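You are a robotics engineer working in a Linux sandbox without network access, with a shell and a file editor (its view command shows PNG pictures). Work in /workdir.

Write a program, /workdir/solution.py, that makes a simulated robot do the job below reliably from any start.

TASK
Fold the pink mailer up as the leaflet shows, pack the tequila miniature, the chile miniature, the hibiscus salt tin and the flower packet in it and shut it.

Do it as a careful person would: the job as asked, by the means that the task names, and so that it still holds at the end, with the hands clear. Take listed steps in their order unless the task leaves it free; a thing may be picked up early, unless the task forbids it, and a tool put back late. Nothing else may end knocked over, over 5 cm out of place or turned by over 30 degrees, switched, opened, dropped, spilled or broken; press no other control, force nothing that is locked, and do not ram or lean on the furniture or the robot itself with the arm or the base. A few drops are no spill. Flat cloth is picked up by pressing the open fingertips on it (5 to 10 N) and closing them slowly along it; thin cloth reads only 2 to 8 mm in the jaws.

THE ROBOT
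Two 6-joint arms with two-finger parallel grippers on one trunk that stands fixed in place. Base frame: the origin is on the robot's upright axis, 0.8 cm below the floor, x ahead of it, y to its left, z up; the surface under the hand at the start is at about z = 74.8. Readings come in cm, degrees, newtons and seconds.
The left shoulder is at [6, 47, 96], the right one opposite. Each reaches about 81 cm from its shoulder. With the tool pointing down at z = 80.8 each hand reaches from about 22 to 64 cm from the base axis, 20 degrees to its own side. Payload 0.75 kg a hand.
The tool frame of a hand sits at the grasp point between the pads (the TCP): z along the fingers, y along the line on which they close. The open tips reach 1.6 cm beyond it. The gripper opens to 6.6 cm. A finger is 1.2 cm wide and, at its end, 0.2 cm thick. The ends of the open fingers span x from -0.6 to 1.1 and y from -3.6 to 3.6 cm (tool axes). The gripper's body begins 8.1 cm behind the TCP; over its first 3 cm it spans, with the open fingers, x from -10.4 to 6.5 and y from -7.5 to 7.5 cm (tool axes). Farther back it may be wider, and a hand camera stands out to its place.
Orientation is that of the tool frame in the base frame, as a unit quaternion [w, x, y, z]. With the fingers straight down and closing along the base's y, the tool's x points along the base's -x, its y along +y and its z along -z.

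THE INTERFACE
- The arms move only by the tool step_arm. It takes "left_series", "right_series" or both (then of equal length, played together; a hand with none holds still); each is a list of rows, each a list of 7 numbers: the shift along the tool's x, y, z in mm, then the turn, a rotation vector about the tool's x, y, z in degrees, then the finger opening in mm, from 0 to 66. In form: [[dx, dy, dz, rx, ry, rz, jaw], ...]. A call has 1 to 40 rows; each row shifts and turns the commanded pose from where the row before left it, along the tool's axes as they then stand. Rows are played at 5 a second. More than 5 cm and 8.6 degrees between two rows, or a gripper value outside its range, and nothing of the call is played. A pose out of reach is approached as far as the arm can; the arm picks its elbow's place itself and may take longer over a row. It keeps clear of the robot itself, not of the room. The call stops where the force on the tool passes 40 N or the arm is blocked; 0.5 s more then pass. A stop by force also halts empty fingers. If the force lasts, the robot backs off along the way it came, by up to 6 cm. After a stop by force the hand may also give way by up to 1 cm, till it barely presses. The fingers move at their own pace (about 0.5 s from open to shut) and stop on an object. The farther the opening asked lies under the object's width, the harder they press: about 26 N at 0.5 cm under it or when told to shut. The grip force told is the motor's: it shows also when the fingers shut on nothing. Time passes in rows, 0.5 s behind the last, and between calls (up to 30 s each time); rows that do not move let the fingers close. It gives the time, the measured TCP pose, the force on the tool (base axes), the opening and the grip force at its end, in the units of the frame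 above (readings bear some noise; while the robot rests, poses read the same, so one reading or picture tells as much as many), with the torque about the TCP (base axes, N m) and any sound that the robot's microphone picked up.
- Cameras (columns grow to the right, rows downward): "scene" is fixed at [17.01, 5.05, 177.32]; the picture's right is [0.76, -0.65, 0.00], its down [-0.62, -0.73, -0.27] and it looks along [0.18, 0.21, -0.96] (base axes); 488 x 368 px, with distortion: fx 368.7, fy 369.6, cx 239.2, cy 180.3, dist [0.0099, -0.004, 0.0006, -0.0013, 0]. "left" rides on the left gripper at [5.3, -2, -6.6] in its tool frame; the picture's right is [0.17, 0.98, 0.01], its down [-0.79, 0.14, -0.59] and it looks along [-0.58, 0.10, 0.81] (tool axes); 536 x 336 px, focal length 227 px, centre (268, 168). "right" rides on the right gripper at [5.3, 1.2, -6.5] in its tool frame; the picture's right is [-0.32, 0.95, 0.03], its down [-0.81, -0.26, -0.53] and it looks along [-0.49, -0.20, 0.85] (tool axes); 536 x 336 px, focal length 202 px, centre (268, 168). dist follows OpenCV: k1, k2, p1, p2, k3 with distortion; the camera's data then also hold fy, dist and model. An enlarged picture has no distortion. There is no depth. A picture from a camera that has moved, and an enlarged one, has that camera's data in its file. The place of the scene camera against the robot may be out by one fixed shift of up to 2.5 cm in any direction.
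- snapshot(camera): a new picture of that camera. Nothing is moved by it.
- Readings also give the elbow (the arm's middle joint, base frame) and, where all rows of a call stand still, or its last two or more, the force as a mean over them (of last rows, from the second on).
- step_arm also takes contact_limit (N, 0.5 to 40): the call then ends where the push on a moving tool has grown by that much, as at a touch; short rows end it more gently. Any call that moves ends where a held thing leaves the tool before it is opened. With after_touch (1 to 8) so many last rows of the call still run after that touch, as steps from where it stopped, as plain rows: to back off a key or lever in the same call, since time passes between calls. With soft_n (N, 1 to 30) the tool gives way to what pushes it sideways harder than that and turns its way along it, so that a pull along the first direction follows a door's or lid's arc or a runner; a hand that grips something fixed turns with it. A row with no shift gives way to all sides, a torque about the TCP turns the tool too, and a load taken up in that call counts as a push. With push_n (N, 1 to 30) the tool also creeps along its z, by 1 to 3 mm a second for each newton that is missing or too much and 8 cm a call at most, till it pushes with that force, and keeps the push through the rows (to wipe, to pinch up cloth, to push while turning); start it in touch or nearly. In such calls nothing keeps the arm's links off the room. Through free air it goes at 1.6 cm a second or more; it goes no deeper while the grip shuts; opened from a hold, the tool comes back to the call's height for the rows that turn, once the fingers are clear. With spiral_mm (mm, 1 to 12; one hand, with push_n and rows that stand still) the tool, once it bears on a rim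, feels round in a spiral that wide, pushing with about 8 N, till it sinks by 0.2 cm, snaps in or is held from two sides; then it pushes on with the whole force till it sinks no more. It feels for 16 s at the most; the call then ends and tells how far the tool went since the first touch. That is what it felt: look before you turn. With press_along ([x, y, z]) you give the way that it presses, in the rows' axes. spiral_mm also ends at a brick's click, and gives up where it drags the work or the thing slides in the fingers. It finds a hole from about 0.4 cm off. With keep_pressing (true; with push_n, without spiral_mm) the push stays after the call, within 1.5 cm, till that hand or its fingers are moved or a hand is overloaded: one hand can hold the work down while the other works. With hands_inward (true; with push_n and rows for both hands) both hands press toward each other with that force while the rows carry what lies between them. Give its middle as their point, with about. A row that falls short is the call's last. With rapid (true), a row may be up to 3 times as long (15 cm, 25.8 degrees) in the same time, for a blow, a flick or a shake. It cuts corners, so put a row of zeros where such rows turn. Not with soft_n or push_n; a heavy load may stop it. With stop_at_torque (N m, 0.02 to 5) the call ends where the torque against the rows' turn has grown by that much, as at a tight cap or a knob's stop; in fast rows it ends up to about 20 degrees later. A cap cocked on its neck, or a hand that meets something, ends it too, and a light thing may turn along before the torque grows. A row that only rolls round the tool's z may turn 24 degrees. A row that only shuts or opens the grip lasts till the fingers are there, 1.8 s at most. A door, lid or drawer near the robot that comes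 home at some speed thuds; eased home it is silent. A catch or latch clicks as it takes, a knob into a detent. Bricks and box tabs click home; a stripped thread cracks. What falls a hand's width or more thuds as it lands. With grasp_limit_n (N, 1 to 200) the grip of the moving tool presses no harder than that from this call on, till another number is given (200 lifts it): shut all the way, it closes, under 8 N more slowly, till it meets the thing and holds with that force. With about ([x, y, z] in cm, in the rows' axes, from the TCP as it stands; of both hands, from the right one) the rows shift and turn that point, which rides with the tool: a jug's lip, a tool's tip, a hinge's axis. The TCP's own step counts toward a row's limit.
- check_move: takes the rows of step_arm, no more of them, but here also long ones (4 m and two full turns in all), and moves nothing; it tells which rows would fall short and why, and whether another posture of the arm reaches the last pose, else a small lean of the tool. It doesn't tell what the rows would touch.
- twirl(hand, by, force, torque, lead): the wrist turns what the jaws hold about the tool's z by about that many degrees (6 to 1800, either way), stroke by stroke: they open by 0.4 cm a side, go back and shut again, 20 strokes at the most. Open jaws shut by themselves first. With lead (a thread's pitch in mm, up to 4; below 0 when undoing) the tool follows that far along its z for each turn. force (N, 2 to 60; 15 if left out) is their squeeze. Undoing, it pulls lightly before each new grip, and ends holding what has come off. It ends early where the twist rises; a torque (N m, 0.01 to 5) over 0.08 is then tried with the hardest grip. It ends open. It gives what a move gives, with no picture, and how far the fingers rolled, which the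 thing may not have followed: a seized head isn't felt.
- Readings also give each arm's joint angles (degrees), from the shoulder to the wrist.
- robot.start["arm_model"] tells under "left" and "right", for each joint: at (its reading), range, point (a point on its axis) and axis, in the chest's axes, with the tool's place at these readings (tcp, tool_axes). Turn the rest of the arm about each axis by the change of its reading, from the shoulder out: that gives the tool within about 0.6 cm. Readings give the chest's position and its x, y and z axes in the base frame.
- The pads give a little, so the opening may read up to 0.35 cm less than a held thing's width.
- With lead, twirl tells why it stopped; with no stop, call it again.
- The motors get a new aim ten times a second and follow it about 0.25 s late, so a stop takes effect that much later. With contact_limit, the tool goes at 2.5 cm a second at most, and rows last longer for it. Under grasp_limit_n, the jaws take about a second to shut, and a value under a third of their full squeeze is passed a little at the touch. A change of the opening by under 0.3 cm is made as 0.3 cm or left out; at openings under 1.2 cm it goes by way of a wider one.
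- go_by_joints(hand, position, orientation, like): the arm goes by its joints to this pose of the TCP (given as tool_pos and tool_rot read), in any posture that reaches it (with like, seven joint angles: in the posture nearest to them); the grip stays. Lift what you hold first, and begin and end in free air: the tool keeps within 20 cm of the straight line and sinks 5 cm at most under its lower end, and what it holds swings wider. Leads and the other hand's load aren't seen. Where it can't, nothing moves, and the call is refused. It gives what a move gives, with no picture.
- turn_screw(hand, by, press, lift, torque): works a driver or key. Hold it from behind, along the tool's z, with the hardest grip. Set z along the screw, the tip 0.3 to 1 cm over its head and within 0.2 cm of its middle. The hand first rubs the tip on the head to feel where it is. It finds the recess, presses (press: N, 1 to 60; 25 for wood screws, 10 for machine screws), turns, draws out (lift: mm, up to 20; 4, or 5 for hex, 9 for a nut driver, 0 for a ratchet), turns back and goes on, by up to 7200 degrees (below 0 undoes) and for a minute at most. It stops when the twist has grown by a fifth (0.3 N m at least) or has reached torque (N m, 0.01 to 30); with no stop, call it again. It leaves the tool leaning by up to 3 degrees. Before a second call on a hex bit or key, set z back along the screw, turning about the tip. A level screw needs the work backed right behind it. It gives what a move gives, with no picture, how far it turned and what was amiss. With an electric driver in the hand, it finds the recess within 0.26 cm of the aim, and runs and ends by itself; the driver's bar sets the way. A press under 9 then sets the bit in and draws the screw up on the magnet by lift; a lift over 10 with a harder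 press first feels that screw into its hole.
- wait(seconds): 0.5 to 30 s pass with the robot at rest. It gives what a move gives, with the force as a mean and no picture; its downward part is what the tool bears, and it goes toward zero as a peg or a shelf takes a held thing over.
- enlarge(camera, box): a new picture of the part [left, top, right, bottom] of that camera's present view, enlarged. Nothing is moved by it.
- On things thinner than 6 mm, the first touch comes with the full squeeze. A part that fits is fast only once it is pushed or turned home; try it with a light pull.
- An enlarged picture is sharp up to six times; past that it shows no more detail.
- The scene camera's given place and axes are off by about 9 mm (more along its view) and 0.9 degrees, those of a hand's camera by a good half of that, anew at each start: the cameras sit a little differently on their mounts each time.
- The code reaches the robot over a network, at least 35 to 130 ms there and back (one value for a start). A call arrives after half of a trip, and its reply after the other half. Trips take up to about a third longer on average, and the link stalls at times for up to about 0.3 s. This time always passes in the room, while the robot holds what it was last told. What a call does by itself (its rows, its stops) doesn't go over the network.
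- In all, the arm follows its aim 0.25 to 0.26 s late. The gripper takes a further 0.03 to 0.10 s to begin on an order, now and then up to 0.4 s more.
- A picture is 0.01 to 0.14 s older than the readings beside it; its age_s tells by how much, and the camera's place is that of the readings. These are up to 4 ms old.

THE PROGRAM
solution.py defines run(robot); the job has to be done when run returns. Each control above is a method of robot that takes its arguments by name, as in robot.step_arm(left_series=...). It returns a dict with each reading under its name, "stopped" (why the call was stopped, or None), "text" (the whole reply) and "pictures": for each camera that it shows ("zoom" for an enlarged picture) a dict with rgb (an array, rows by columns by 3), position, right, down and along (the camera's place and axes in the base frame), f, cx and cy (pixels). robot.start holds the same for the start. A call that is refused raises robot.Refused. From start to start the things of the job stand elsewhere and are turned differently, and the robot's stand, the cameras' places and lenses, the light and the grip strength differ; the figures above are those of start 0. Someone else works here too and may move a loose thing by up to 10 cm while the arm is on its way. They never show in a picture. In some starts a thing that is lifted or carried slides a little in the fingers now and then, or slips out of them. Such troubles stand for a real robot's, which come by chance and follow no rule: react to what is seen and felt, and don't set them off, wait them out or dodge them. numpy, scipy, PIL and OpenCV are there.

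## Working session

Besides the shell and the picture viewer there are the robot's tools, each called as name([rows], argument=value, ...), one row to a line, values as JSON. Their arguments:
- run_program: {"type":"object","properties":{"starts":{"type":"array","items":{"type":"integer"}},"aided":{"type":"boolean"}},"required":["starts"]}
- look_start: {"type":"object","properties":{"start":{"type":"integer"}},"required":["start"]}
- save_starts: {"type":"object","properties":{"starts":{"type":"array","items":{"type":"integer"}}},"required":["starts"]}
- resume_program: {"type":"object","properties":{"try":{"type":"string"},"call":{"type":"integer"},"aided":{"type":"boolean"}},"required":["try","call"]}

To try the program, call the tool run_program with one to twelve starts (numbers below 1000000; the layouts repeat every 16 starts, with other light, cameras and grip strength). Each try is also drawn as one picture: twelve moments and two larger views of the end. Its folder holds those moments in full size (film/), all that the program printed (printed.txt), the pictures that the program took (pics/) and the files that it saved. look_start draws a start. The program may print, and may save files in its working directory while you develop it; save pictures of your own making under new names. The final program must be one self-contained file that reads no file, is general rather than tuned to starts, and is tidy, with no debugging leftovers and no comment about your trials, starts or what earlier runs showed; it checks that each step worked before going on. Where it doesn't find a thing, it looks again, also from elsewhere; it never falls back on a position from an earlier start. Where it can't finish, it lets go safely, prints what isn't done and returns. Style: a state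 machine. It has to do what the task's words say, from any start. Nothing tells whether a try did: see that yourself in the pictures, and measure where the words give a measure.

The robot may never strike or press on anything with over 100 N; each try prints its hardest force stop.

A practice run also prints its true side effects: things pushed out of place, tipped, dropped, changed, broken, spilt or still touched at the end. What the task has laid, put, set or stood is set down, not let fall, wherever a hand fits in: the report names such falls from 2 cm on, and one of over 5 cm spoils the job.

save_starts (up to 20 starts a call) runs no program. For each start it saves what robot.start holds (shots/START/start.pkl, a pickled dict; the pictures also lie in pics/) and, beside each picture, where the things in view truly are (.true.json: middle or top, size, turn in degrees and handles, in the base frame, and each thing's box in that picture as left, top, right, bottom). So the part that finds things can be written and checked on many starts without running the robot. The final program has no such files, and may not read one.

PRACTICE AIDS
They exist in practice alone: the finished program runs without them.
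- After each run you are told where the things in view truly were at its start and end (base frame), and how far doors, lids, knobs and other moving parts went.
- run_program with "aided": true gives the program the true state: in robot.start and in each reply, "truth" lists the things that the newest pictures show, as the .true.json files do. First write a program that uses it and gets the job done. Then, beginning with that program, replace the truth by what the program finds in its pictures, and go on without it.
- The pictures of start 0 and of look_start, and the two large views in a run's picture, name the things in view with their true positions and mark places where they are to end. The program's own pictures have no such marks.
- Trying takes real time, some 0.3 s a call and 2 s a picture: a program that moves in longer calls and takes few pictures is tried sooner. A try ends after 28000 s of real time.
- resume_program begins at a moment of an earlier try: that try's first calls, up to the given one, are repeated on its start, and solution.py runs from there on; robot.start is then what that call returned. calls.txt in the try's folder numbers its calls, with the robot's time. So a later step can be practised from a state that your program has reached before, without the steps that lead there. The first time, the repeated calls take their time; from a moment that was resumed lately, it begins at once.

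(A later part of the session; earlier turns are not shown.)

```bash
cd /workdir && ls src && cat src/00* src/10_geometry.py src/20_arms.py src/25_mailer.py
```

```text
10_geometry.py
20_arms.py
25_mailer.py
30_blank.py
31_view.py
32_room.py
34_items.py
40_hands.py
42_sight.py
44_porter.py
50_job.py
import itertools
import math
import re

import cv2
import numpy as np
from scipy.optimize import least_squares, linear_sum_assignment
from scipy.spatial.transform import Rotation

# ---------------------------------------------------------------- geometry (cm, degrees)

HANDS = ('left', 'right')
X, Y, Z = np.eye(3)
DOWN = np.diag([-1.0, 1.0, -1.0])
inv = np.linalg.inv
norm = np.linalg.norm


class Trouble(Exception):
    """A step could not be carried out."""


def vec(*v):
    return np.array(v, float)


def unit(v):
    return np.asarray(v, float) / norm(v)


def sin(deg):
    return np.sin(np.radians(deg))


def cos(deg):
    return np.cos(np.radians(deg))


def heading(v):
    return math.degrees(math.atan2(v[1], v[0]))


def wrap(deg, period=360):
    return (deg + period / 2) % period - period / 2


def span(a, b, step=6):
    return np.linspace(a, b, math.ceil(abs(b - a) / step) + 1)


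def rot(turn):
    """Rotation matrix of a rotation vector."""
    return cv2.Rodrigues(np.radians(np.asarray(turn, float)))[0]


def turn_of(R):
    return np.degrees(Rotation.from_matrix(R).as_rotvec())


def pose(p=(0, 0, 0), R=np.eye(3)):
    T = np.eye(4)
    T[:3, :3], T[:3, 3] = R, p
    return T


def flat_pose(x, y, z, yaw):
    return pose((x, y, z), rot(Z * yaw))


def twist(x):
    return pose(x[:3], rot(x[3:6]))


def untwist(T):
    return np.r_[T[:3, 3], turn_of(T[:3, :3])]


def apply(T, points):
    return np.asarray(points, float) @ T[:3, :3].T + T[:3, 3]


def shifted(T, by):
    return pose(T[:3, 3] + by, T[:3, :3])


def between(A, B, step, turn):
    """Poses after A up to B, at most step cm and turn degrees apart."""
    d, w = B[:3, 3] - A[:3, 3], turn_of(A[:3, :3].T @ B[:3, :3])
    n = max(1, math.ceil(norm(d) / step), math.ceil(norm(w) / turn))
    return [pose(A[:3, 3] + d * t, A[:3, :3] @ rot(w * t)) for t in np.arange(1, n + 1) / n]


def yaw_between(A, B):
    return wrap(heading(B[:3, 0]) - heading(A[:3, 0]))


def glide(A, B, turn, count=16):
    """Level poses from A to B's position that turn by so much on the way."""
    return [pose(A[:3, 3] + (B - A)[:3, 3] * t, rot(Z * turn * t) @ A[:3, :3]) for t in np.linspace(0, 1, count)]


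def close(A, B, distance, turn=180):
    return norm((A - B)[:2, 3]) < distance and abs(yaw_between(A, B)) <= turn


def pointing(azimuth, elevation, roll):
    """A tool that points along azimuth and down by elevation; with no roll its jaws are level."""
    return rot(Z * azimuth) @ rot(Y * (elevation - 90)) @ DOWN @ rot(Z * roll)


def lattice(xs, ys, z):
    return np.stack([*np.meshgrid(xs, ys, indexing='ij'), np.full((len(xs), len(ys)), z)], -1)


def orthonormal(M):
    u, _, v = np.linalg.svd(M)
    return u @ v


class Chain:
    """Kinematics of one arm, from its six joints to the point between the fingertips."""

    USED = [0, 1, 3, 4, 5, 6]
    TIP = pose((0.25, 0, 1.6))

    def __init__(self, model, chest):
        self.at = np.array(model['at'])[self.USED]
        self.low, self.high = (np.array(model['range'])[self.USED] + [3, -3]).T
        self.points = np.array(model['point'])[self.USED] + chest
        self.axes = np.array([unit(a) for a in np.array(model['axis'])[self.USED]])
        self.end = pose(model['tcp'] + chest, orthonormal(np.array(model['tool_axes']).T)) @ self.TIP

    def links(self, q):
        R, p, axes, points = np.eye(3), np.zeros(3), [], []
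        for axis, point, angle in zip(self.axes, self.points, q - self.at):
            axes.append(R @ axis)
            points.append(R @ point + p)
            R = R @ rot(axis * angle)
            p = points[-1] - R @ point
        return pose(p, R) @ self.end, np.array(axes), np.array(points)

    def fk(self, q):
        return self.links(q)[0]

    def ik(self, T, q):
        """Joint angles near q that reach T, and what they miss it by."""
        for _ in range(30):
            F, axes, points = self.links(q)
            miss = np.r_[T[:3, 3] - F[:3, 3], 20 * cv2.Rodrigues(T[:3, :3] @ F[:3, :3].T)[0][:, 0]]
            if norm(miss) < 0.005:
                break
            J = np.vstack([np.cross(axes, F[:3, 3] - points).T, 20 * axes.T])
            step = np.degrees(J.T @ np.linalg.solve(J @ J.T + 0.2 * np.eye(6), miss))
            q = np.clip(q + step * min(1, 25 / abs(step).max()), self.low, self.high)
        return q, norm(miss)


# ---------------------------------------------------------------- the arms

FREE = np.zeros(3)
STIFFNESS = vec(65, 350, 300, 50, 70, 15)    # N m per radian
REST = {'left': vec(8, -15, 105, 0, 88, 0), 'right': vec(52, -15, 100, 0, 88, 0)}

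# Balls (x, y, z, radius) that fill a finger and the rest of a hand, from the point between the fingertips.
FINGER = np.array([(side * x, y, z, r) for side in (-1, 1) for x, y, z, r in (
    (0.3, 0.2, -0.3, 0.3), (0.5, 0.4, -1.2, 0.5), (0.75, 0.7, -2.5, 0.7), (1.1, 1.1, -4.1, 0.9), (1.5, 1.4, -6, 1.1), (1.8, 1.3, -8, 1.3))])
PALM = np.array([(x, y, -11.2, 1.7) for x in (-1.9, 1.6) for y in (-6, -3, 0, 3, 6)]
                + [(-5, 0, -14, 2), (-8.4, 0, -13, 2.7), (-10.2, 0, -14.8, 2.6), (0, 0, -15, 3.6), (0, 0, -18.5, 3.2)])
LENS = np.array([(0, 0, -0.5, 1.4), (-0.5, 0, -3, 1.8)])
LIMBS = 12                                                  # balls along the forearm and the upper arm
STEM = vec(10, 9, 7, 6, 5.5, 5.5, 5.5, 5.5, 5.5, 5.5)       # radii of balls from the arm's foot to its elbow


class Arm:
    """One arm: its calibration, what it was last told and where it is."""

    def __init__(self, hand, start):
        self.hand = hand
        self.side = -1 if hand == 'left' else 1
        self.chain = Chain(start['arm_model'][hand], np.array(start['chest position']))
        self.shoulder = self.chain.points[1]
        self.offset = np.zeros(6)                             # true joint angles less read ones
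        self.mount_error = np.zeros(6)
        self.play = vec(0.25, 0.62, 0.42, 0.22, 0.15, 0.3)    # how far friction holds a joint back
        self.bias = vec(0, -0.3, 0.05, 0.1, -0.1, -0.05)      # how far it sags
        self.lead = np.zeros(6)                               # share of the play taken up, -1 to 1
        self.push = FREE
        self.jaw = 6.6
        self.read(start)
        self.mount = inv(self.chain.fk(self.q)) @ camera_pose(start['pictures'][hand])
        self.resync()

    def read(self, reply):
        w, x, y, z = reply[self.hand + '_tool_rot']
        self.reading = pose(reply[self.hand + '_tool_pos'], Rotation.from_quat([x, y, z, w]).as_matrix())
        self.q = self.chain.ik(self.reading @ Chain.TIP, np.array(reply[self.hand + '_joint angles'])[Chain.USED])[0]
        self.opening = reply[self.hand + '_opening']
        self.force = np.array(reply[self.hand + '_contact_force'])

    def resync(self):
        self.told, self.goal = self.reading, self.q + self.offset
        self.lead, self.push = np.zeros(6), FREE

    @property
    def tip(self):
        return self.chain.fk(self.q + self.offset)

    @property
    def aim(self):
        return self.chain.fk(self.goal)

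    @property
    def parked(self):
        return abs(self.goal - REST[self.hand])[:5].max() < 2

    def camera(self, picture, q=None):
        q = self.q if q is None else q
        return self.chain.fk(q + self.offset) @ inv(self.chain.fk(q)) @ camera_pose(picture) @ twist(self.mount_error)

    def balls(self, q, jaw):
        """Centres and radii of balls that fill the fingers, the hand and the arm."""
        F, _, joints = self.chain.links(q)
        finger = FINGER + [0, jaw / 2, 0, 0]
        hand = np.vstack([finger, finger * [1, -1, 1, 1], PALM, LENS + [*self.mount[:3, 3], 0]])
        limbs = np.vstack([np.linspace(joints[4], joints[2], 8), np.linspace(joints[2], joints[1], 7)[1:5]])
        return np.vstack([apply(F, hand[:, :3]), limbs]), np.r_[hand[:, 3], np.full(len(limbs), 3.4)]

    def stem(self, q):
        return np.vstack([self.shoulder - 12 * Z, self.shoulder - 7 * Z, np.linspace(self.shoulder, self.chain.links(q)[2][2], 8)])

    def strain(self, q):
        """How far beyond q the joints must be told to go for the tip to push with self.push."""
        F, axes, points = self.chain.links(q)
        return np.degrees(np.cross(axes, F[:3, 3] - points) @ self.push / 100 / STIFFNESS)

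    def solve(self, T):
        """Joint angles for T with the elbow up and the wrist bent its usual way, or None."""
        q = vec(self.side * heading(T[:3, 3] - 21 * T[:3, 2] - self.shoulder), 20, 90, 0, 60, 0)
        for forearm in (0, 100, -100):
            q[3], q[5] = forearm, 0
            roll = np.clip(self.side * heading(self.chain.fk(q)[:3, :3].T @ T[:3, 0]), -160, 160)
            for q[5] in (roll, -roll):
                solution, miss = self.chain.ik(T, q)
                if miss < 0.05 and solution[4] > 0:
                    return solution
        return None

    def line(self, poses, jaw=None, step=1.0, turn=6.0, after=None, push=FREE):
        """Rows (joint angles, opening, push) that take the tip straight from pose to pose."""
        q, opening = after[-1][:2] if after else (self.goal, self.jaw)
        rows, at = list(after or []), self.chain.fk(q)
        for T in poses:
            for S in between(at, T, step, turn):
                q, miss = self.chain.ik(S, q)
                if miss > 0.3:
                    raise Trouble('the %s hand cannot reach %s' % (self.hand, np.round(S[:3, 3], 1)))
                rows.append((q, opening if jaw is None else jaw, push))
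            at = T
        return rows

    def swing(self, q, jaw=None, after=None):
        """Rows that take the joints evenly to q."""
        q0, opening = after[-1][:2] if after else (self.goal, self.jaw)
        marks = [self.chain.fk(q0 + (q - q0) * t) for t in np.linspace(0, 1, 9)]
        steps = np.array([untwist(inv(a) @ b) for a, b in zip(marks, marks[1:])])
        n = max(1, math.ceil(8 * max(norm(steps[:, :3], axis=1).max() / 3, norm(steps[:, 3:], axis=1).max() / 7.5)))
        return list(after or []) + [(q0 + (q - q0) * t, opening if jaw is None else jaw, FREE) for t in np.arange(1, n + 1) / n]

    def targets(self, rows):
        """The poses to ask for so that friction and sag leave the joints on the rows."""
        out = []
        for q, jaw, push in rows:
            self.lead = np.clip(self.lead + 5 * (q - self.goal) / self.play, np.minimum(-1, self.lead), np.maximum(1, self.lead))
            self.goal, self.jaw, self.push = q, jaw, push
            out.append((self.chain.fk(q - self.offset + self.bias + self.lead * self.play + self.strain(q)) @ inv(Chain.TIP), jaw))
        return out


def row(step, jaw):
    return [float(v) for v in (*step[:3] * 10, *step[3:], min(66, max(0, jaw * 10)))]


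class Body:
    """Both arms and the link to the robot."""

    def __init__(self, robot):
        self.robot = robot
        self.left, self.right = self.arms = [Arm(hand, robot.start) for hand in HANDS]
        self.heard = ''

    def take(self, reply):
        for arm in self.arms:
            arm.read(reply)
        self.heard += reply['text']

    def play(self, plan, carrying=False, **options):
        """Play {arm: rows} together."""
        count = max(len(rows) for rows in plan.values())
        targets = {arm: arm.targets(plan[arm] + plan[arm][-1:] * (count - len(plan[arm]))) if arm in plan else [(arm.told, arm.jaw)] * count
                   for arm in self.arms}
        moving, done = list(plan), 0
        while done < count:
            series, ends = {arm: [] for arm in moving}, []
            for i in range(done, count):
                parts = max(len(between(arm.told, targets[arm][i][0], 4.8, 8.4)) for arm in moving)
                if len(ends) + parts > 40:
                    break
                ends += [i] * (parts - 1) + [i + 1]
                for arm in moving:
                    T, jaw = targets[arm][i]
                    for left in range(parts, 0, -1):
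                        step = untwist(inv(arm.told) @ T) / left
                        arm.told = arm.told @ twist(step)
                        series[arm].append(row(step, jaw))
            reply = self.robot.step_arm(**{arm.hand + '_series': rows for arm, rows in series.items()}, **options)
            self.take(reply)
            stop, done = reply['stopped'], ends[-1]
            if stop and 'left the tool' in stop and not carrying:
                moving, done = self.arms, max(0, ends[int(re.search(r'row (\d+)', reply['text'])[1]) - 1] - 1)
                for arm in self.arms:
                    arm.told = arm.reading
            elif stop or 'out of reach' in reply['text']:
                for arm in self.arms:
                    arm.resync()
                raise Trouble(stop or 'a pose is out of reach')

    def allows(self, arm, *poses):
        """Whether the robot would take the tip straight through these poses."""
        ends = [arm.told] + [arm.chain.fk(q - arm.offset) @ inv(Chain.TIP) for q, _, _ in arm.line(poses, step=3, turn=15)]
        rows = [row(untwist(inv(a) @ b), arm.jaw) for a, b in zip(ends, ends[1:])]
        return 'fall short' not in self.robot.check_move(**{arm.hand + '_series': rows})['text']

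    def move(self, arm, *poses, jaw=None, step=1.0, turn=6.0, push=FREE, **options):
        self.play({arm: arm.line(poses, jaw, step, turn, push=push)}, **options)

    def grip(self, arm, jaw, **options):
        self.play({arm: [(arm.goal, jaw, arm.push)] * 2}, **options)

    def settle(self, arm):
        """In free air: make good what friction has kept the joints from doing."""
        for _ in range(3):
            if norm(arm.tip[:3, 3] - arm.aim[:3, 3]) < 0.15:
                break
            miss = (arm.goal - arm.offset - arm.q) / arm.play
            onward = np.clip(arm.lead + 0.8 * miss, -1.8, 1.8)
            arm.lead = np.where(miss * arm.lead > 0, onward, np.clip(arm.lead + 5 * miss, -1, 1))
            self.play({arm: [(arm.goal, arm.jaw, FREE)]})

    def wait(self, seconds):
        self.take(self.robot.wait(seconds=seconds))

    def picture(self, camera):
        return self.robot.snapshot(camera=camera)['pictures'][camera]


# ---------------------------------------------------------------- the mailer
# Mailer frame: origin on the middle of the floor's upper face, x to the right wall, y to the lid, z up.

CARD = 0.3


class Panel:
    """A flat part of the blank, creased to its parent at `crease` cm along `way` from the floor's middle."""

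    def __init__(self, parent, way, crease, corners):
        self.parent, self.way = parent, way
        self.pivot, self.axis = crease * way - CARD / 2 * Z, np.cross(way, Z)
        self.corners = np.array(corners, float)
        if cv2.contourArea(self.corners.astype(np.float32), oriented=True) < 0:
            self.corners = self.corners[::-1]
        hull = cv2.convexHull(self.corners.astype(np.float32))[:, 0].astype(float)
        sides = np.roll(hull, -1, 0) - hull
        self.normals = sides[:, ::-1] * [1, -1] / norm(sides, axis=1)[:, None]
        self.limits = (self.normals * hull).sum(1)
        self.solid = np.array([(*corner, z) for z in (0, -CARD) for corner in hull])

    def fold(self, angle):
        R = rot(self.axis * angle)
        return pose(self.pivot - R @ self.pivot, R)

    def beside(self, points):
        """How far outside the panel's outline points lie; below 0 inside it."""
        return (points[..., :2] @ self.normals.T - self.limits).max(-1)


def cut_blank():
    def across(half):
        return half + [(-x, y) for x, y in half[::-1] if x]

    def along(half):
        return half + [(x, -y) for x, y in half[::-1]]

    panels = {
        'floor': Panel(None, X, 0, across([(9.87, -5.9), (9.87, 5.9)])),
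        'front wall': Panel('floor', -Y, 5.9, across([(0, -10.97), (0.55, -11.12), (0.97, -11.55), (1.12, -12.08), (9.6, -12.08), (9.6, -5.9)])),
        'back wall': Panel('floor', Y, 5.9, across([(9.6, 5.9), (9.6, 12.1)])),
        'lid': Panel('back wall', Y, 11.98, across([(8.8, 11.98), (8.8, 23.55)])),
        'tuck flap': Panel('lid', Y, 23.46, across([(8.33, 23.46), (8.33, 27), (8.15, 27.9), (7.6, 28.6), (7.1, 28.95), (6.2, 29.2)]))}
    ear = np.array([(9.5, 6.3), (14.72, 6.3), (15.1, 6.7), (15.1, 10.3), (12.58, 11.72), (9.5, 11.9)])
    wing = [(8.7, 12.43), (9.65, 12.58), (10.3, 12.87), (11.38, 13.63), (12.3, 14.62), (13.22, 15.92), (14.02, 17.27), (14.02, 21.15), (8.7, 23.1)]
    inner = along([(22.7, 1.95), (23, 2.2), (23, 4.08), (22.7, 4.32), (22.7, 5.37), (16.62, 5.66)])
    for hand, side in zip(HANDS, (-1, 1)):
        for name, parent, crease, corners in (
                ('front ear', 'front wall', 9.5, ear * [1, -1]), ('back ear', 'back wall', 9.5, ear), ('lid wing', 'lid', 8.7, wing),
                ('outer wall', 'floor', 9.87, along([(16.05, 6.1), (9.87, 6.1)])),
                ('wall top', hand + ' outer wall', 15.93, along([(16.7, 5.67), (15.93, 5.67)])),
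                ('inner wall', hand + ' wall top', 16.62, inner)):
            panels[hand + ' ' + name] = Panel(parent, side * X, crease, np.array(corners) * [side, 1])
    return panels


PANELS = cut_blank()


class Mailer:
    """Where the mailer lies and how far each crease is bent."""

    def __init__(self, place, angles=None):
        self.place = place
        self.angles = {**dict.fromkeys(PANELS, 0.0), **(angles or {})}
        self.frames = {None: place}
        for name, panel in PANELS.items():
            self.frames[name] = self.frames[panel.parent] @ panel.fold(self.angles[name])
        del self.frames[None]
        self.inverses = inv(np.array(list(self.frames.values())))

    def moved(self, place):
        return Mailer(place, self.angles)

    def bent(self, angles):
        return Mailer(self.place, {**self.angles, **angles})

    def point(self, name, x, y, z=0):
        """Where a point of the flat blank has come to with its panel, in the mailer's frame."""
        return apply(inv(self.place) @ self.frames[name], (x, y, z))

    def corners(self):
        return np.vstack([apply(self.frames[name], panel.solid) for name, panel in PANELS.items()])

    def holds(self, place):
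        return (abs((inv(self.place) @ place)[:2, 3]) < (9, 5.7)).all()

    def local(self, points):
        """The points in each panel's own flat frame."""
        return points @ self.inverses[:, :3, :3].transpose(0, 2, 1) + self.inverses[:, None, :3, 3]

    def distances(self, points):
        """From each panel to each point."""
        local = self.local(points)
        beside = np.array([panel.beside(p) for panel, p in zip(PANELS.values(), local)])
        return np.hypot(np.maximum(beside, 0), np.maximum(abs(local[..., 2] + CARD / 2) - CARD / 2, 0))cat: 'src/00*': No such file or directory
```

```bash
cd /workdir && cat src/40_hands.py src/44_porter.py
```

```text
# ---------------------------------------------------------------- moving about the mailer

class Hands(Body):
    """Moves in the mailer's frame.

    A key is (x, y, z, azimuth, elevation, roll, opening) and maybe a force to push with.
    It is written for the right hand and mirrored for the left."""

    def other(self, arm):
        return self.left if arm is self.right else self.right

    def gaps(self, arm, q, jaw):
        """The room between each ball of the arm and each kind of obstacle."""
        centres, radii = arm.balls(q, jaw)
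        other = self.other(arm)
        theirs, their_radii = other.balls(other.goal, other.jaw)
        gaps = {'hand': (norm(centres[:, None] - theirs, axis=2) - their_radii).min(1),
                'own arm': np.r_[(norm(centres[:-LIMBS, None] - arm.stem(q), axis=2) - STEM).min(1), np.full(LIMBS, 99)],
                'mailer': self.box.distances(centres).min(0), 'table': centres[:, 2] - self.table}
        gaps['room'] = self.room.distances(centres)
        for item in self.items:
            if item.loose:
                gaps[item.name] = item.distances(centres)
        return {name: gap - radii for name, gap in gaps.items()}

    def clearance(self, arm, q, jaw):
        return min(gap.min() for gap in self.gaps(arm, q, jaw).values())

    def ease(self, arm, T):
        """How far the arm would be from the room and the other arm with its tip at T; -9 out of reach."""
        q = arm.solve(T)
        gaps = {} if q is None else self.gaps(arm, q, 4)
        return min(gaps['room'].min(), gaps['hand'].min(), q[2] / 10) if gaps else -9

    def route(self, arm, q, jaw):
        """Rows to the joint angles q that keep clear of everything known."""
        ends = (arm.goal, q)
        spare = [min(2.5, self.clearance(arm, end, jaw)) - 0.3 for end in ends]

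        def length(way):
            return abs(np.diff(way, axis=0) * [1.2, 1.2, 1, 0.5, 0.5, 0.4]).max(1)

        def lack(way):
            marks = np.r_[0, np.cumsum(length(way) + 1e-6)]
            worst = 0
            for s in np.arange(1, marks[-1], 2.0):
                at = vec(*(np.interp(s, marks, joint) for joint in np.transpose(way)))
                wanted = min(2.5, spare[0] + 0.1 * s, spare[1] + 0.1 * (marks[-1] - s))
                worst = max(worst, wanted - self.clearance(arm, at, jaw), 0.03 * (min(12, abs(q[4]), abs(arm.goal[4])) - abs(at[4])))
                if worst > best[0]:
                    break
            return worst

        def exits(end):
            T = arm.chain.fk(end)
            home = unit((arm.shoulder - T[:3, 3]) * [1, 1, 0])
            tries = [arm.chain.ik(shifted(T, by), end) for by in (5 * Z, -6 * T[:3, 2], 12 * Z, -14 * T[:3, 2], 8 * Z + 10 * home, 22 * Z + 5 * home)]
            return [[]] + [[at] for at, miss in tries if miss < 1]

        middles = [[], [REST[arm.hand]], [np.r_[REST[arm.hand][:5], (arm.goal[5] + q[5]) / 2]],
                   [np.r_[REST[arm.hand][:5], arm.goal[5]], np.r_[REST[arm.hand][:5], q[5]]]]
        outs, ins = exits(arm.goal), exits(q)
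        best = (np.inf, None)
        for way in sorted(([arm.goal] + a + m + b + [q] for a in outs for m in middles for b in ins), key=lambda way: length(way).sum()):
            best = min(best, (lack(way), way), key=lambda pair: pair[0])
            if best[0] == 0:
                break
        if best[0] > 2:
            raise Trouble('the %s hand finds no clear way' % arm.hand)
        rows = []
        for at in best[1][1:]:
            rows = arm.swing(at, jaw, rows)
        return rows + rows[-1:]

    def travel(self, arm, T, jaw=None):
        q = arm.solve(T)
        if q is None:
            raise Trouble('the %s hand cannot reach %s' % (arm.hand, np.round(T[:3, 3], 1)))
        self.play({arm: self.route(arm, q, arm.jaw if jaw is None else jaw)})

    def park(self, *arms):
        for arm in arms or self.arms:
            if not arm.parked:
                self.play({arm: self.route(arm, np.r_[REST[arm.hand][:5], arm.goal[5]], arm.jaw)})

    def place_of(self, arm, key, finger=0):
        """The tip pose of a key; finger -1 or 1 puts the tip of that finger (by the tool's y) on its point."""
        x, y, z, azimuth, elevation, roll, jaw = key[:7]
        R = pointing(90 + arm.side * (azimuth - 90), elevation, arm.side * roll)
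        return self.box.place @ pose((arm.side * x, y, z), R) @ pose(-Y * arm.side * finger * (jaw / 2 + 0.2))

    def tip_of(self, arm, finger=0):
        """Where a fingertip is, in the axes of the keys."""
        return apply(inv(self.box.place) @ arm.tip, Y * arm.side * finger * (arm.opening / 2 + 0.2)) * [arm.side, 1, 1]

    def go(self, arm, key, finger=0):
        self.travel(arm, self.place_of(arm, key, finger), key[6])

    def rows(self, arm, keys, finger=0, step=1.0):
        keys = np.array([(*key, 0, 0, 0)[:10] for key in keys], float)
        axes = self.box.place[:3, :3] * [arm.side, 1, 1]
        rows = arm.line([self.place_of(arm, keys[0], finger)], keys[0, 6], step, push=axes @ keys[0, 7:])
        for a, b in zip(keys, keys[1:]):
            count = max(1, math.ceil(max(norm(b[:3] - a[:3]) / step, abs(b[3:6] - a[3:6]).max() / 6, abs(b[6] - a[6]) / 0.7)))
            for key in np.linspace(a, b, count + 1)[1:]:
                rows = arm.line([self.place_of(arm, key, finger)], key[6], 3 * step, 8, rows, axes @ key[7:])
        return rows

    def trace(self, arm, *keys, finger=0, step=1.0, **options):
        """Lead a fingertip through keys."""
        self.play({arm: self.rows(arm, keys, finger, step)}, **options)

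    def hold(self, arm, x, y, attitude, force=17, jaw=6.0):
        """Press the flat card onto the table with both fingertips."""
        self.go(arm, (x, y, 2, *attitude, jaw))
        self.trace(arm, (x, y, 0.5, *attitude, jaw))
        self.settle(arm)
        self.trace(arm, *[(x, y, 0.1, *attitude, jaw, 0, 0, -f) for f in (2, 4, 4, 4, force / 2, force)], step=0.2)

    def let_go(self, arm, up=2.0):
        self.move(arm, arm.aim, arm.aim, shifted(arm.aim, up * Z))

    def pinch(self, arm, T, jaw):
        """Take card between the fingers, coming along them."""
        self.travel(arm, T @ pose(-5 * Z), jaw)
        self.move(arm, T)
        self.settle(arm)
        self.grip(arm, 0)
        note('  pinch', arm.opening)
        if not 0.08 < arm.opening < 1.3:
            raise Trouble('the %s hand has missed the card' % arm.hand)

    def anchor(self, arm, key, jaw=3):
        """Take a wall and press the mailer onto the table by it."""
        self.pinch(arm, self.place_of(arm, key), jaw)
        self.move(arm, arm.aim, push=-8 * Z)

    def unpinch(self, arm, jaw=3, back=5):
        self.move(arm, arm.aim)
        self.grip(arm, jaw)
        self.move(arm, arm.aim @ pose(-back * Z))

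    def on_panel(self, arm, name, angles, point, z, x):
        """A tip pose that rides with a panel, given on the flat blank by its point and its z and x axes."""
        mirror = vec(arm.side, 1, 1)
        z, x = mirror * z, mirror * x
        return self.box.bent(angles).frames[name] @ pose(mirror * point, np.c_[x, np.cross(z, x), z])

    def scoop(self, arm, crease, length, attitude, jaw=0, angle=55, force=8):
        """Bend up a flat panel by pushing on its cut edge with a fingertip, first on the table and then along its arc."""
        azimuth, finger = attitude[0], -np.sign(attitude[2]) * (jaw > 0)
        way = vec(cos(azimuth), sin(azimuth), 0)
        edge = vec(*crease, 0) - length * way

        def key(inward, z, push=0, press=0):
            return (*(edge + inward * way + z * Z), *attitude, jaw, *(push * way - press * Z))

        def tip():
            p = self.tip_of(arm, finger) - edge
            return vec(p @ way, p[2])

        self.go(arm, key(-0.6, 2), finger)
        self.trace(arm, key(-0.55, 0.4), finger=finger)
        self.settle(arm)
        for depth in (-0.3, -0.45, -0.6):
            self.trace(arm, key(-0.5, depth), finger=finger, step=0.2)
            note('  land', tip())
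            if tip()[1] < -0.1:
                break
        for ease in (0, 0.1, 0.2, 0.3):
            self.trace(arm, key(0, depth + ease, 5 + 8 * ease, 2), finger=finger)
            note('  edge', tip())
            if tip()[0] > -0.15:
                break
        self.trace(arm, key(0, depth, 5, 7), finger=finger)
        note('  seat', tip())
        rise = [key(length * (1 - cos(a)), length * sin(a) - CARD, force * cos(a), force * sin(a)) for a in np.linspace(0, angle, 10)[1:]]
        self.trace(arm, key(0, depth, force, 4), *rise, finger=finger, step=0.7)
        note('  up', tip(), norm(tip() - [length, 0]) - length)
        self.trace(arm, rise[-1][:7], key(0, length * sin(angle) - 1), key(-1.5, 3), finger=finger)


def behind(crease, azimuth, length, radius, angle, face=0, lift=0.3):
    """Where a fingertip is that pushes a panel, creased on the table, toward azimuth.

    Up to the slope of the finger's face the panel's edge rests on that face; from there on the tip touches."""
    way, steep = vec(cos(azimuth), sin(azimuth), 0), max(angle, face)

    def out(a):
        return sin(a) * Z - cos(a) * way

    return vec(*crease, -CARD / 2) + length * out(angle) - (length - radius) * out(steep) + lift * out(steep - 90)


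def offset(key, *by):
    return np.r_[np.add(key[:3], by), key[3:]]


# ---------------------------------------------------------------- carrying the items

PACKING_LEANS = [(12, 0), (4, 0), (12, 6), (12, -6)]
ALL_LEANS = [(lean, cant) for cant in (0, 8, -8) for lean in (0, 12, -12, 22, -22, 32, -32)]


class Porter(Sight):
    """Picks the items up and sets them down."""

    def arm_for(self, item):
        return self.left if item.place[1, 3] > 5 else self.right

    def leeway(self, arm, q, jaw, item):
        """How much room the arm has, the item aside; small things and the table count as four times as far."""
        gaps = self.gaps(arm, q, jaw)
        gaps.pop(item.name, None)
        gaps['table'] = gaps['table'][2 * len(FINGER):]
        return min(3, *(gap.min() * (1 if name in ('room', 'own arm', 'hand') else 4) for name, gap in gaps.items()))

    def reaches(self, arm, G, jaw, item):
        """The arm's leeway at G and on its way down to it; -9 out of reach."""
        q, room = arm.solve(shifted(G, 6 * Z)), 3
        if q is None:
            return -9
        for z in (6, 3, 0):
            q, miss = arm.chain.ik(shifted(G, z * Z), q)
            if miss > 0.05 or q[4] < 15 or q[2] < 20 or abs(q[5]) > 160:
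                return -9
            room = min(room, self.leeway(arm, q, jaw, item))
        return room

    def best_grasp(self, arm, item, place, leans):
        return max(((self.reaches(arm, place @ G, 6.6, item) - 0.3 * i / len(leans), G) for i, lean in enumerate(leans) for G in item.grasps(*lean)),
                   key=lambda option: option[0])

    def space(self, item, place):
        """How far the item would be from everything else."""
        points = apply(place, item.outline + 0.3 * Z)
        return min(self.room.distances(points).min(), 3 * self.box.distances(points).min(),
                   *(other.distances(points).min() for other in self.items if other.loose and other is not item))

    def take_up(self, arm, item, G):
        """Grasp the item at G in its frame; gives the grasp as it came out."""
        self.travel(arm, shifted(item.place @ G, 3 * Z) @ pose((1.5, 0, -5)), 6.6)
        self.confirm(arm, item, 2.5)
        self.move(arm, shifted(item.place @ G, 2.6 * Z))
        self.settle(arm)
        self.confirm(arm, item, 0.9)
        self.move(arm, shifted(item.place @ G, 2.3 * Z), item.place @ G, step=0.8)
        self.grip(arm, 0, grasp_limit_n=item.squeeze)
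        note('  grasp', item.name, arm.opening)
        if abs(arm.opening - item.width + 0.1) > 0.55:
            raise Trouble('the %s is not between the fingers' % item.name)
        self.confirm(arm, item, 1.5)
        return inv(item.place) @ arm.tip

    def ferry(self, arm, item, G, end, then):
        """Rows that carry the held item to just above end, as low as the way allows, and on through more poses."""
        start, best = item.place, (-9, None)
        along, least = (end - start)[:3, 3], yaw_between(start, end)
        across = unit(np.cross(along + 1e-3, Z))
        for lift, aside, turn in itertools.product((1, 2.8), sorted(range(-12, 13), key=abs), (least, least - 360 * np.sign(least))):
            way = [shifted(T, lift * Z + aside * across * min(1, i / 4, (15 - i) / 3)) for i, T in enumerate(glide(start, end, turn, 16))]
            try:
                rows = arm.line([T @ G for T in way], step=2)
                whole = arm.line([T @ G for T in then], step=1.2, after=rows)
            except Trouble:
                continue
            rooms = [[self.leeway(arm, q, item.width, item) for q, _, _ in rows], [self.space(item, T) for T in way]]
            loss = max(min(1, room[0], room[-1]) - min(room) for room in rooms)
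            if loss < 0.1:
                return whole
            best = max(best, (-loss, whole), key=lambda option: option[0])
        if best[0] < -2:
            raise Trouble('there is no clear way for the ' + item.name)
        return best[1]

    def set_down(self, arm, item, G, rows, end, jaw):
        """Carry the item by the rows, which end above end, and lower it there."""
        item.place, item.loose, self.load = None, False, arm
        self.play({arm: rows}, carrying=True)
        self.settle(arm)
        self.play({arm: arm.line([shifted(end @ G, -0.1 * Z)], step=0.3)}, carrying=True)
        note('  down', arm.opening, untwist(inv(end) @ arm.tip @ inv(G)))
        if arm.opening < item.width - 0.8:
            raise Trouble('the %s has slipped out' % item.name)
        item.place, self.load = end, None
        self.grip(arm, jaw, grasp_limit_n=200)

    def free_spot(self, arm, item, G, busy):
        """The nearest pose for the item that is off the busy points and easy to take it from."""
        points = lattice(np.arange(22, 60, 1.5), np.arange(-26, 58, 1.5), self.table).reshape(-1, 3)
        points = points[(self.room.distances(points) > 3.5) & (self.room.inland(points) > 3) & (norm(points - arm.shoulder, axis=1) < 68)]
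        points = [p for p in sorted(points, key=lambda p: norm(p - item.place[:3, 3])) if norm(busy - p, axis=1).min() > 4.2]
        for margin, ease in ((3, 1.8), (2.3, 0.6)):
            for p in points:
                for turn in (0, 30, -30, 60, -60, 90, -90):
                    place = pose(p, rot(Z * turn) @ item.place[:3, :3])
                    if (min(item.distances(busy, place).min(), self.space(item, place)) > margin and self.reaches(arm, place @ G, 6.6, item) > 0.6
                            and self.best_grasp(arm, item, place, PACKING_LEANS[:1])[0] > ease):
                        return place
        raise Trouble('there is no free spot for the ' + item.name)

    def set_aside(self, item, busy):
        arm = self.arm_for(item)
        self.park(self.other(arm))
        room, G = self.best_grasp(arm, item, item.place, ALL_LEANS)
        note('aside', item.name, untwist(item.place)[[0, 1, 5]], room)
        if room < 0.3:
            return self.rake(arm, item)
        end = self.free_spot(arm, item, G, busy)
        note('  to', untwist(end)[[0, 1, 5]])
        G = self.take_up(arm, item, G)
        self.set_down(arm, item, G, self.ferry(arm, item, G, end, [shifted(end, 0.8 * Z)]), end, 6.6)
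        item.loose = True
        self.move(arm, shifted(arm.aim, 5 * Z))
        self.confirm(arm, item, 2)

    def rake(self, arm, item):
        """Draw an item that cannot be grasped into the open, with the fingertips pressed on its top."""
        presses = [pose(item.HEIGHT * Z - 0.7 * X, pointing(azimuth, elevation, roll))
                   for elevation in (80, 68, 56) for azimuth in range(0, 360, 45) for roll in (0, 180)]
        G = max(presses, key=lambda G: self.reaches(arm, item.place @ G, 2, item))
        ends = [shifted(item.place, 5 * vec(cos(a), sin(a), 0)) for a in range(0, 360, 30)]
        end = max(ends, key=lambda T: min(self.space(item, T), self.room.inland(T[:3, 3]), self.reaches(arm, T @ G, 2, item))
                  + self.best_grasp(arm, item, T, ALL_LEANS[:3])[0])
        note('  rake', self.reaches(arm, item.place @ G, 2, item), end[:2, 3])
        if self.reaches(arm, item.place @ G, 2, item) < 0:
            raise Trouble('the %s is out of reach' % item.name)
        self.travel(arm, item.place @ G @ pose((1.5, 0, -7)), 6.6)
        self.confirm(arm, item, 2.5)
        self.move(arm, shifted(item.place @ G, Z), jaw=2)
        self.settle(arm)
        self.move(arm, item.place @ G, step=0.3, push=-3 * Z)
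        self.move(arm, end @ G, step=0.5, push=-4 * Z)
        item.place = end
        self.let_go(arm)
        self.move(arm, arm.aim @ pose((1.5, 0, -5)), jaw=6.6)
        self.confirm(arm, item, 2.5)
```

```bash
cd /workdir && cat src/30_blank.py src/31_view.py src/42_sight.py
```

```text
# ---------------------------------------------------------------- the flat blank

HALF_OUTLINE = [
    (0, -10.97), (0.55, -11.12), (0.97, -11.55), (1.12, -12.08), (9.6, -12.08), (9.6, -11.9), (12.58, -11.72),
    (15.1, -10.3), (15.1, -6.7), (14.72, -6.3), (14.72, -6.1), (16.15, -6.1), (16.15, -5.68), (22.7, -5.37),
    (22.7, -4.32), (23, -4.08), (23, -2.2), (22.7, -1.95), (22.7, 1.95), (23, 2.2), (23, 4.08), (22.7, 4.32),
    (22.7, 5.37), (16.15, 5.68), (16.15, 6.1), (14.72, 6.1), (14.72, 6.3), (15.1, 6.7), (15.1, 10.3),
    (12.58, 11.72), (9.6, 11.9), (9.6, 12.18), (8.85, 12.18), (8.85, 12.45), (9.65, 12.58), (10.3, 12.87),
    (11.38, 13.63), (12.3, 14.62), (13.22, 15.92), (14.02, 17.27), (14.02, 21.15), (8.85, 23.05), (8.85, 23.7),
    (8.33, 23.7), (8.33, 27), (8.15, 27.9), (7.6, 28.6), (7.1, 28.95), (6.2, 29.2)]
OUTLINE = np.array(HALF_OUTLINE + [(-x, y) for x, y in HALF_OUTLINE[:0:-1]])
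SLOTS = [vec(x, y) + [(-0.23, -1.25), (-0.23, 1.25), (0.23, 1.25), (0.23, -1.25)]
         for x in (-9.27, 9.27) for y in (-3.13, 3.13)]


def rim(loops, step=0.5):
    """Points along closed polygons, with their outward normals."""
    points, normals = [], []
    for loop in loops:
        for a, b in zip(loop, np.roll(loop, -1, 0)):
            length = norm(b - a)
            if length > 0.55:
                n = max(1, int(length / step))
                points += [(*(a + (b - a) * t), 0) for t in (np.arange(n) + 0.5) / n]
                normals += [((b - a)[1] / length, (a - b)[0] / length, 0)] * n
    return np.array(points), np.array(normals)


RIM, RIM_NORMALS = rim([OUTLINE] + SLOTS)


def camera_pose(picture):
    return pose(picture['position'], orthonormal(np.column_stack([picture[k] for k in ('right', 'down', 'along')])))


def pixels(picture, points):
    """Array coordinates (column, row) of points given in the camera's frame."""
    depth = np.maximum(points[..., 2], 1e-2)
    x, y = points[..., 0] / depth, points[..., 1] / depth
    if 'dist' in picture:
        k1, k2, p1, p2, k3 = picture['dist']
        x, y = np.clip(x, -3, 3), np.clip(y, -3, 3)
        r = np.minimum(x * x + y * y, 2)
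        x, y = x * k + 2 * p1 * x * y + p2 * (r + 2 * x * x), y * k + p1 * (r + 2 * y * y) + 2 * p2 * x * y
    return np.stack([picture['cx'] - 0.5 + picture['f'] * x, picture['cy'] - 0.5 + picture.get('fy', picture['f']) * y], -1)


def sample(image, at):
    at = np.clip(at, -1e4, 1e4).astype(np.float32)
    return cv2.remap(image, at[..., 0], at[..., 1], cv2.INTER_LINEAR)


def smooth(picture, sigma=0.7):
    return cv2.GaussianBlur(picture['rgb'].astype(np.float32), (0, 0), sigma)


def search_blank(picture, camera, level, near=None):
    """Rough pose of the flat blank: its outline matched against the picture laid flat on the table."""
    image = smooth(picture, 1.2)
    redness = (image[..., 0] - image[..., 1]) / (image[..., 0] + image[..., 1] + 10)
    evidence = ((redness > 0.11) & (image[..., 0] > 75)).astype(np.float32) - ((redness < 0.02) & (image[..., 1] > 35))
    centre, reach, yaws = vec(40, 15), 60, np.arange(0, 360, 4)
    if near is not None:
        centre, reach, yaws = near[:2, 3], 32 + 14, heading(near[:3, 0]) + np.arange(-24, 25, 3)
    ticks = np.arange(-reach, reach + 1.0)
    grid = np.stack([*np.meshgrid(ticks + centre[0], ticks + centre[1]), np.full((len(ticks),) * 2, level)], -1)
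    plan = sample(evidence, pixels(picture, apply(inv(camera), grid)))
    best = (-np.inf, None)
    for yaw in yaws:
        shape = np.zeros((65, 65), np.float32)
        cv2.fillPoly(shape, [np.round((OUTLINE @ rot(Z * yaw)[:2, :2].T + 32) * 16).astype(np.int32)], 1, shift=4)
        shape = 2 * shape - cv2.dilate(shape, np.ones((9, 9)))
        _, score, _, at = cv2.minMaxLoc(cv2.matchTemplate(plan, shape, cv2.TM_CCORR))
        if score > best[0]:
            best = (score, flat_pose(*(centre + at + 32 - reach), level, yaw))
    return best[1]


def fit_blank(picture, T, reaches=(20, 12, 7, 4, 3)):
    """Refine T, the flat blank's pose in the camera's frame, on its rim.

    Gives the pose, how many rim points agree with it, and the information matrix of the pose."""
    image = smooth(picture)
    red, green = image[..., 0] - image[..., 1], image[..., 1].copy()
    size = vec(*red.shape[::-1])
    for reach in reaches:
        at = pixels(picture, apply(T, RIM))
        along = pixels(picture, apply(T, RIM + 0.05 * np.cross(Z, RIM_NORMALS))) - at
        out = pixels(picture, apply(T, RIM + 0.05 * RIM_NORMALS)) - at
        normal = along[:, ::-1] * [1, -1] / (norm(along, axis=1)[:, None] + 1e-9)
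        normal *= np.sign((normal * out).sum(1))[:, None]
        ticks = np.arange(-reach - 3, reach + 3.1, 0.5)
        probes = at[:, None] + ticks[None, :, None] * normal[:, None]
        r, g = sample(red, probes), sample(green, probes)
        ticks, drop = ticks[6:-6], np.maximum(r[:, 4:-8] - r[:, 8:-4], 0)
        inside = ((probes[:, 6:-6] > 4) & (probes[:, 6:-6] < size - 5)).all(-1)
        strength = drop * (r[:, 12:] < 8) * (r[:, :-12] > 20) * (g[:, 12:] > 30) * inside
        peak = np.argmax(strength * np.exp(-0.5 * (ticks / reach) ** 2), 1)
        seen = (strength[np.arange(len(peak)), peak] > 10) & (apply(T, RIM)[:, 2] > 3)
        if seen.sum() < 25:
            return T, 0, np.zeros((6, 6))
        window = np.clip(peak[:, None] + np.arange(-3, 4), 0, len(ticks) - 1)
        weight = np.take_along_axis(drop, window, 1) ** 2 + 1e-9
        found = (at + normal * ((weight * ticks[window]).sum(1) / weight.sum(1))[:, None])[seen]

        def misses(x):
            return np.r_[((pixels(picture, apply(T @ twist(x), RIM[seen])) - found) * normal[seen]).sum(1), 0.03 * x]

        fit = least_squares(misses, np.zeros(6), loss='cauchy', f_scale=max(0.5, reach / 6), max_nfev=15)
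        T = T @ twist(fit.x)
    return T, int((abs(fit.fun[:-6]) < 0.5).sum()), fit.jac.T @ fit.jac


def viewpoints(arm, picture, blank, count, clear):
    """Varied postures from which the hand's camera sees much of the blank's rim."""
    rng, options = np.random.default_rng(1), []
    rows, columns = picture['rgb'].shape[:2]
    for _ in range(1500):
        p = vec(rng.uniform(28, 44), rng.uniform(0, 32) if arm.side < 0 else rng.uniform(-14, 14), blank[2, 3] + rng.uniform(7, 20))
        R = rot(Z * heading(p - arm.shoulder)) @ rot(X * rng.uniform(-35, 35)) @ rot(Y * rng.uniform(-40, 15)) @ DOWN @ rot(Z * rng.uniform(-160, 160))
        at = pixels(picture, apply(inv(pose(p, R) @ arm.mount) @ blank, RIM))
        if ((at > 10) & (at < [columns - 10, rows / 2])).all(1).sum() > 95:
            q = arm.solve(pose(p, R))
            if q is not None and q[4] > 20 and q[2] > 25 and abs(q[3]) < 65 and abs(q[5]) < 165 and clear(q):
                options.append(q)
                if len(options) == 80:
                    break
    if len(options) < count:
        raise Trouble('the %s hand cannot look at the mailer' % arm.hand)
    options = np.array(options)
    scaled = options / options.std(0)
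    chosen = [int(np.argmin(options[:, 5]))]
    while len(chosen) < count:
        chosen.append(int(np.argmax(norm(scaled[:, None] - scaled[chosen], axis=2).min(1))))
    return sorted(options[chosen], key=lambda q: q[5])


def weight_of(information):
    floor = np.diag(vec(0.04, 0.04, 0.04, 0.05, 0.05, 0.05) ** 2)
    return np.linalg.cholesky(inv(inv(information + 1e-6 * np.eye(6)) + floor)).T


def calibrate_camera(picture, camera, blank):
    """The correction of a fixed camera's given pose; camera is a rough guess of its true one."""
    seen, _, information = fit_blank(picture, inv(camera) @ blank)
    given, W = camera_pose(picture), weight_of(information)
    fit = least_squares(lambda x: np.r_[W @ untwist(inv(given @ twist(x) @ seen) @ blank), x / [1.5, 1.5, 2, 0.6, 0.6, 0.6]], np.zeros(6))
    return given @ twist(fit.x) @ inv(given)


def calibrate_arms(arms, views, blank):
    """Joint offsets, camera mounts and the blank's pose from views (arm, q, picture, pose seen, information)."""
    weights = [weight_of(view[-1]) for view in views]
    spread = np.r_[np.tile([1.5, 0.6, 0.6, 3.5, 1.5, 3.5, 0.4, 0.4, 0.6, 0.3, 0.3, 0.3], 2), 5, 5, 2, 10]

    def misses(x):
        for arm, part in zip(arms, (x[:12], x[12:24])):
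            arm.offset, arm.mount_error = part[:6].copy(), part[6:].copy()
        B = blank @ flat_pose(*x[24:])
        return np.concatenate([W @ untwist(inv(arm.camera(picture, q) @ seen) @ B)
                               for (arm, q, picture, seen, _), W in zip(views, weights)] + [x / spread])

    before = [arm.offset for arm in arms]
    start = np.concatenate([np.r_[arm.offset, arm.mount_error] for arm in arms] + [np.zeros(4)])
    fit = least_squares(misses, start, loss='soft_l1', f_scale=2, x_scale=spread, max_nfev=25)
    worst = abs(misses(fit.x)[:-28]).reshape(-1, 6).max(1)
    for arm, offset in zip(arms, before):
        arm.goal = arm.goal + arm.offset - offset
    return blank @ flat_pose(*fit.x[24:]), worst


# ---------------------------------------------------------------- pictures

CARD_REDNESS = 0.55


def tones(rgb):
    """Brightness, redness and blueness, as logarithms."""
    return np.log(rgb + 5) @ np.array([[0.13, 1, 0], [0.14, -1, -1], [0.13, 0, 1]], np.float32)


def table_tone(pictures_and_poses):
    """A camera's tone of the table round the flat blank."""
    ring = []
    for picture, T in pictures_and_poses:
        inner, outer = (sample(smooth(picture), pixels(picture, apply(T, RIM + by * RIM_NORMALS))[None])[0] for by in (-0.7, 1.2))
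        ring += list(tones(outer)[((tones(inner) - tones(outer))[:, 1] > 0.42) & (outer.min(1) > 20)])
    return np.median(ring, 0)


class Eye:
    """A camera at its true pose, with balls that fill the robot as it then stands."""

    def __init__(self, picture, camera, centres, radii):
        self.picture, self.origin, self.inverse = picture, camera[:3, 3], inv(camera)
        self.size = vec(*picture['rgb'].shape[1::-1])
        apart = norm(centres - self.origin, axis=1) > radii + 1.3
        self.centres, self.radii = centres[apart] - self.origin, radii[apart]

    def pixels(self, points):
        return pixels(self.picture, apply(self.inverse, points))

    def shows(self, points):
        """Which of the points lie in the picture and not behind the robot."""
        at = self.pixels(points)
        shown = ((at > 3) & (at < self.size - 4)).all(-1) & (apply(self.inverse, points)[..., 2] > 1.5)
        rays = points[shown] - self.origin
        depth = norm(rays, axis=1)
        along = ((rays / depth[:, None]) @ self.centres.T).astype(np.float32)
        grazing = np.sqrt((self.centres ** 2).sum(1) - (1.1 * self.radii + 0.1) ** 2)
        crossings = np.sort((np.array(Room.TRUNK)[:, None] - self.origin) / (rays + 1e-9), 0)
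        enter, leave = crossings[0].max(1), crossings[1].min(1)
        shown[shown] = ~((along > grazing) & (along < depth[:, None] + self.radii)).any(1) & ~((enter < leave) & (leave > 0) & (enter < 1))
        return shown

    def worth(self, points):
        """How well level things at these points are seen, from 0 to 1."""
        rays = points - self.origin
        return self.shows(points) * (rays[..., 2] / norm(rays, axis=-1)) ** 4

    def shadow(self, box, shrink=1, names=PANELS):
        """The pixels that the mailer covers."""
        mask = np.zeros(np.ceil(self.size[::-1] / shrink).astype(int), np.uint8)
        for name in names:
            corners = apply(self.inverse @ box.frames[name], PANELS[name].solid)
            ahead = corners[:, 2] > 1
            if not ahead.all():
                a, b = corners[ahead][:, None], corners[~ahead][None]
                corners = np.vstack([corners[ahead], (a + (b - a) * ((a[..., 2:] - 1) / (a - b)[..., 2:])).reshape(-1, 3)])
            if len(corners):
                at = (pixels(self.picture, corners) + 0.5) / shrink - 0.5
                cv2.fillConvexPoly(mask, cv2.convexHull(np.round(at * 8).astype(np.int32)), 1, shift=3)
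        return mask


class View(Eye):
    """What an eye saw, in tones against the table's."""

    def __init__(self, picture, camera, centres, radii, table):
        super().__init__(picture, camera, centres, radii)
        self.image = smooth(picture)
        self.tones = tones(self.image) - table
        self.neutral = math.exp(table[1] + 0.25)


# ---------------------------------------------------------------- looking

class Sight(Hands):
    """Takes pictures and keeps the mailer, the room and the items up to date."""

    def figure(self, arm=None, q=None):
        """Balls that fill both arms as they stand, or with one of them at q."""
        balls = [a.balls(q, 0) if a is arm else a.balls(a.q + a.offset, a.opening) for a in self.arms]
        return [np.concatenate(part) for part in zip(*balls)]

    def scene_picture(self, points):
        whole = self.robot.start['pictures']['scene']
        at = pixels(whole, apply(inv(self.scene_fix @ camera_pose(whole)), points[:, None] + 4 * np.vstack([np.eye(3), -np.eye(3)])))
        box = np.clip([at.min((0, 1)), at.max((0, 1))], 0, whole['rgb'].shape[1::-1])
        return self.robot.enlarge(camera='scene', box=[int(v) for v in box.ravel()])['pictures']['zoom']

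    def scene_view(self, points):
        picture = self.scene_picture(points)
        return View(picture, self.scene_fix @ camera_pose(picture), *self.figure(), self.tone['scene'])

    def hand_view(self, arm):
        picture = self.picture(arm.hand)
        return View(picture, arm.camera(picture), *self.figure(), self.tone[arm.hand])

    def study_blank(self, arm):
        """Fit the flat blank in varied pictures by a hand's camera, and learn the arm's friction on the way."""
        blank, fits, lags = self.box.place, [], []
        for q in viewpoints(arm, self.robot.start['pictures'][arm.hand], blank, 9, lambda q: self.clearance(arm, q, 6.6) > 3):
            rows = self.route(arm, q, arm.jaw)
            before = rows[-4][0] if len(rows) > 3 else arm.goal
            self.play({arm: rows})
            lags.append((np.sign(q - before) * (abs(q - before) > 0.4), arm.goal - arm.offset + arm.bias + arm.lead * arm.play - arm.q))
            picture = self.picture(arm.hand)
            camera = arm.camera(picture)
            guesses = (blank, search_blank(picture, camera, blank[2, 3], blank))
            T, agree, information = max((fit_blank(picture, inv(camera) @ guess) for guess in guesses), key=lambda fit: fit[1])
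            if agree >= 60:
                fits.append((arm, arm.q, picture, T, information))
        for j in range(6):
            rows = np.array([(abs(way[j]), way[j], abs(way[j]) * lag[j]) for way, lag in lags] + [(1, 0, arm.bias[j]), (0, 2, 2 * arm.play[j])])
            arm.bias[j], play = np.linalg.lstsq(rows[:, :2], rows[:, 2], rcond=None)[0]
            arm.play[j] = max(0.1, play)
        self.park(arm)
        if len(fits) < 5:
            raise Trouble('the %s camera does not find the mailer' % arm.hand)
        self.tone[arm.hand] = table_tone([fit[2:4] for fit in fits])
        return fits

    def outlooks(self, arm):
        """Postures well clear of everything, each with the eye that the hand's camera has there."""
        for _ in range(160):
            p = self.rng.uniform((25, 14, 15) if arm is self.left else (25, -18, 15), (50, 48, 25) if arm is self.left else (50, 8, 25)) + self.table * Z
            T = pose(p, pointing(*self.rng.uniform((-50, 58, -165), (50, 100, 165)) + heading(p - arm.shoulder) * X))
            q = arm.solve(T)
            if q is not None and q[4] > 20 and q[2] > 25 and self.clearance(arm, q, 0) > 3:
                yield q, Eye(self.robot.start['pictures'][arm.hand], T @ arm.mount, *self.figure(arm, q))

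    def look_over(self, arm, points, count):
        """Views by a hand's camera that show the points from above."""
        options = [(q, eye.worth(points)) for q, eye in self.outlooks(arm)]
        need, chosen, views = np.full(len(points), 0.55), [], []
        for _ in range(min(count, len(options))):
            q, worth = max(options, key=lambda option: np.minimum(option[1], need).sum())
            need = np.maximum(need - worth, 0.1 * need)
            chosen.append(q)
        for q in sorted(chosen, key=lambda q: q[5] * np.sign(-arm.goal[5])):
            self.play({arm: self.route(arm, q, 0)})
            views.append(self.hand_view(arm))
        self.park(arm)
        return views

    def look_round(self):
        """Views of all the table beside the mailer."""
        points = lattice(np.arange(19, 68, 2.5), np.arange(-26, 62, 2.5), self.table + Item.HEIGHT).reshape(-1, 3)
        points = points[self.box.distances(points).min(0) > 2]
        views = [self.scene_view(points * [1.2, 1.1, 1])]
        for arm in self.arms:
            views += self.look_over(arm, points[arm.side * (points[:, 1] - 14) < 0], 4)
        return views

    def vacant(self, points, items):
        """Which points of the table these items may lie on."""
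        free = (self.room.distances(points + 3 * Z) > 1) & (self.room.inland(points) > -1) & (self.box.distances(points + Z).min(0) > 0.5)
        return np.all([free] + [other.distances(points) > 1.3 for other in self.items if other.loose and other not in items], 0)

    def locate(self, views=()):
        """Find the items whose places are not known."""
        lost = [item for item in self.items if item.place is None]
        for attempt in range(3 if lost else 0):
            views = list(views) + (self.look_round() if attempt or not views else [])
            found = find_items(lost, views, flat_pose(42, 18, self.table, 0), (26, 46), self.box, lambda points: self.vacant(points, lost))
            note('locate', [(item.name[:3], round(float(f[0]), 2), f[1][:2, 3].round(1)) for item, f in zip(lost, found)])
            if min(likeness for likeness, _ in found) > 0.66 - 0.08 * attempt:
                for item, (_, item.place) in zip(lost, found):
                    item.loose = True
                return
        if lost:
            raise Trouble('not found: the ' + ', the '.join(item.name for item in lost))

    def confirm(self, arm, item, distance):
        """Measure the item again by the hand's camera, and make sure that it has not moved."""
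        def likely(points):
            return self.vacant(points, [item]) * (1 - 0.015 * norm(points - before[:3, 3], axis=1))

        before = item.place
        (likeness, item.place), = find_items([item], [self.hand_view(arm)], before, (9, 9), self.box, likely)
        note('  confirm', item.name[:3], float(likeness), untwist(inv(before) @ item.place)[[0, 1, 5]])
        if likeness < 0.45:
            item.place, item.loose = None, False
        if likeness < 0.45 or not close(before, item.place, distance, 20):
            raise Trouble('the %s is not where it was' % item.name)
```

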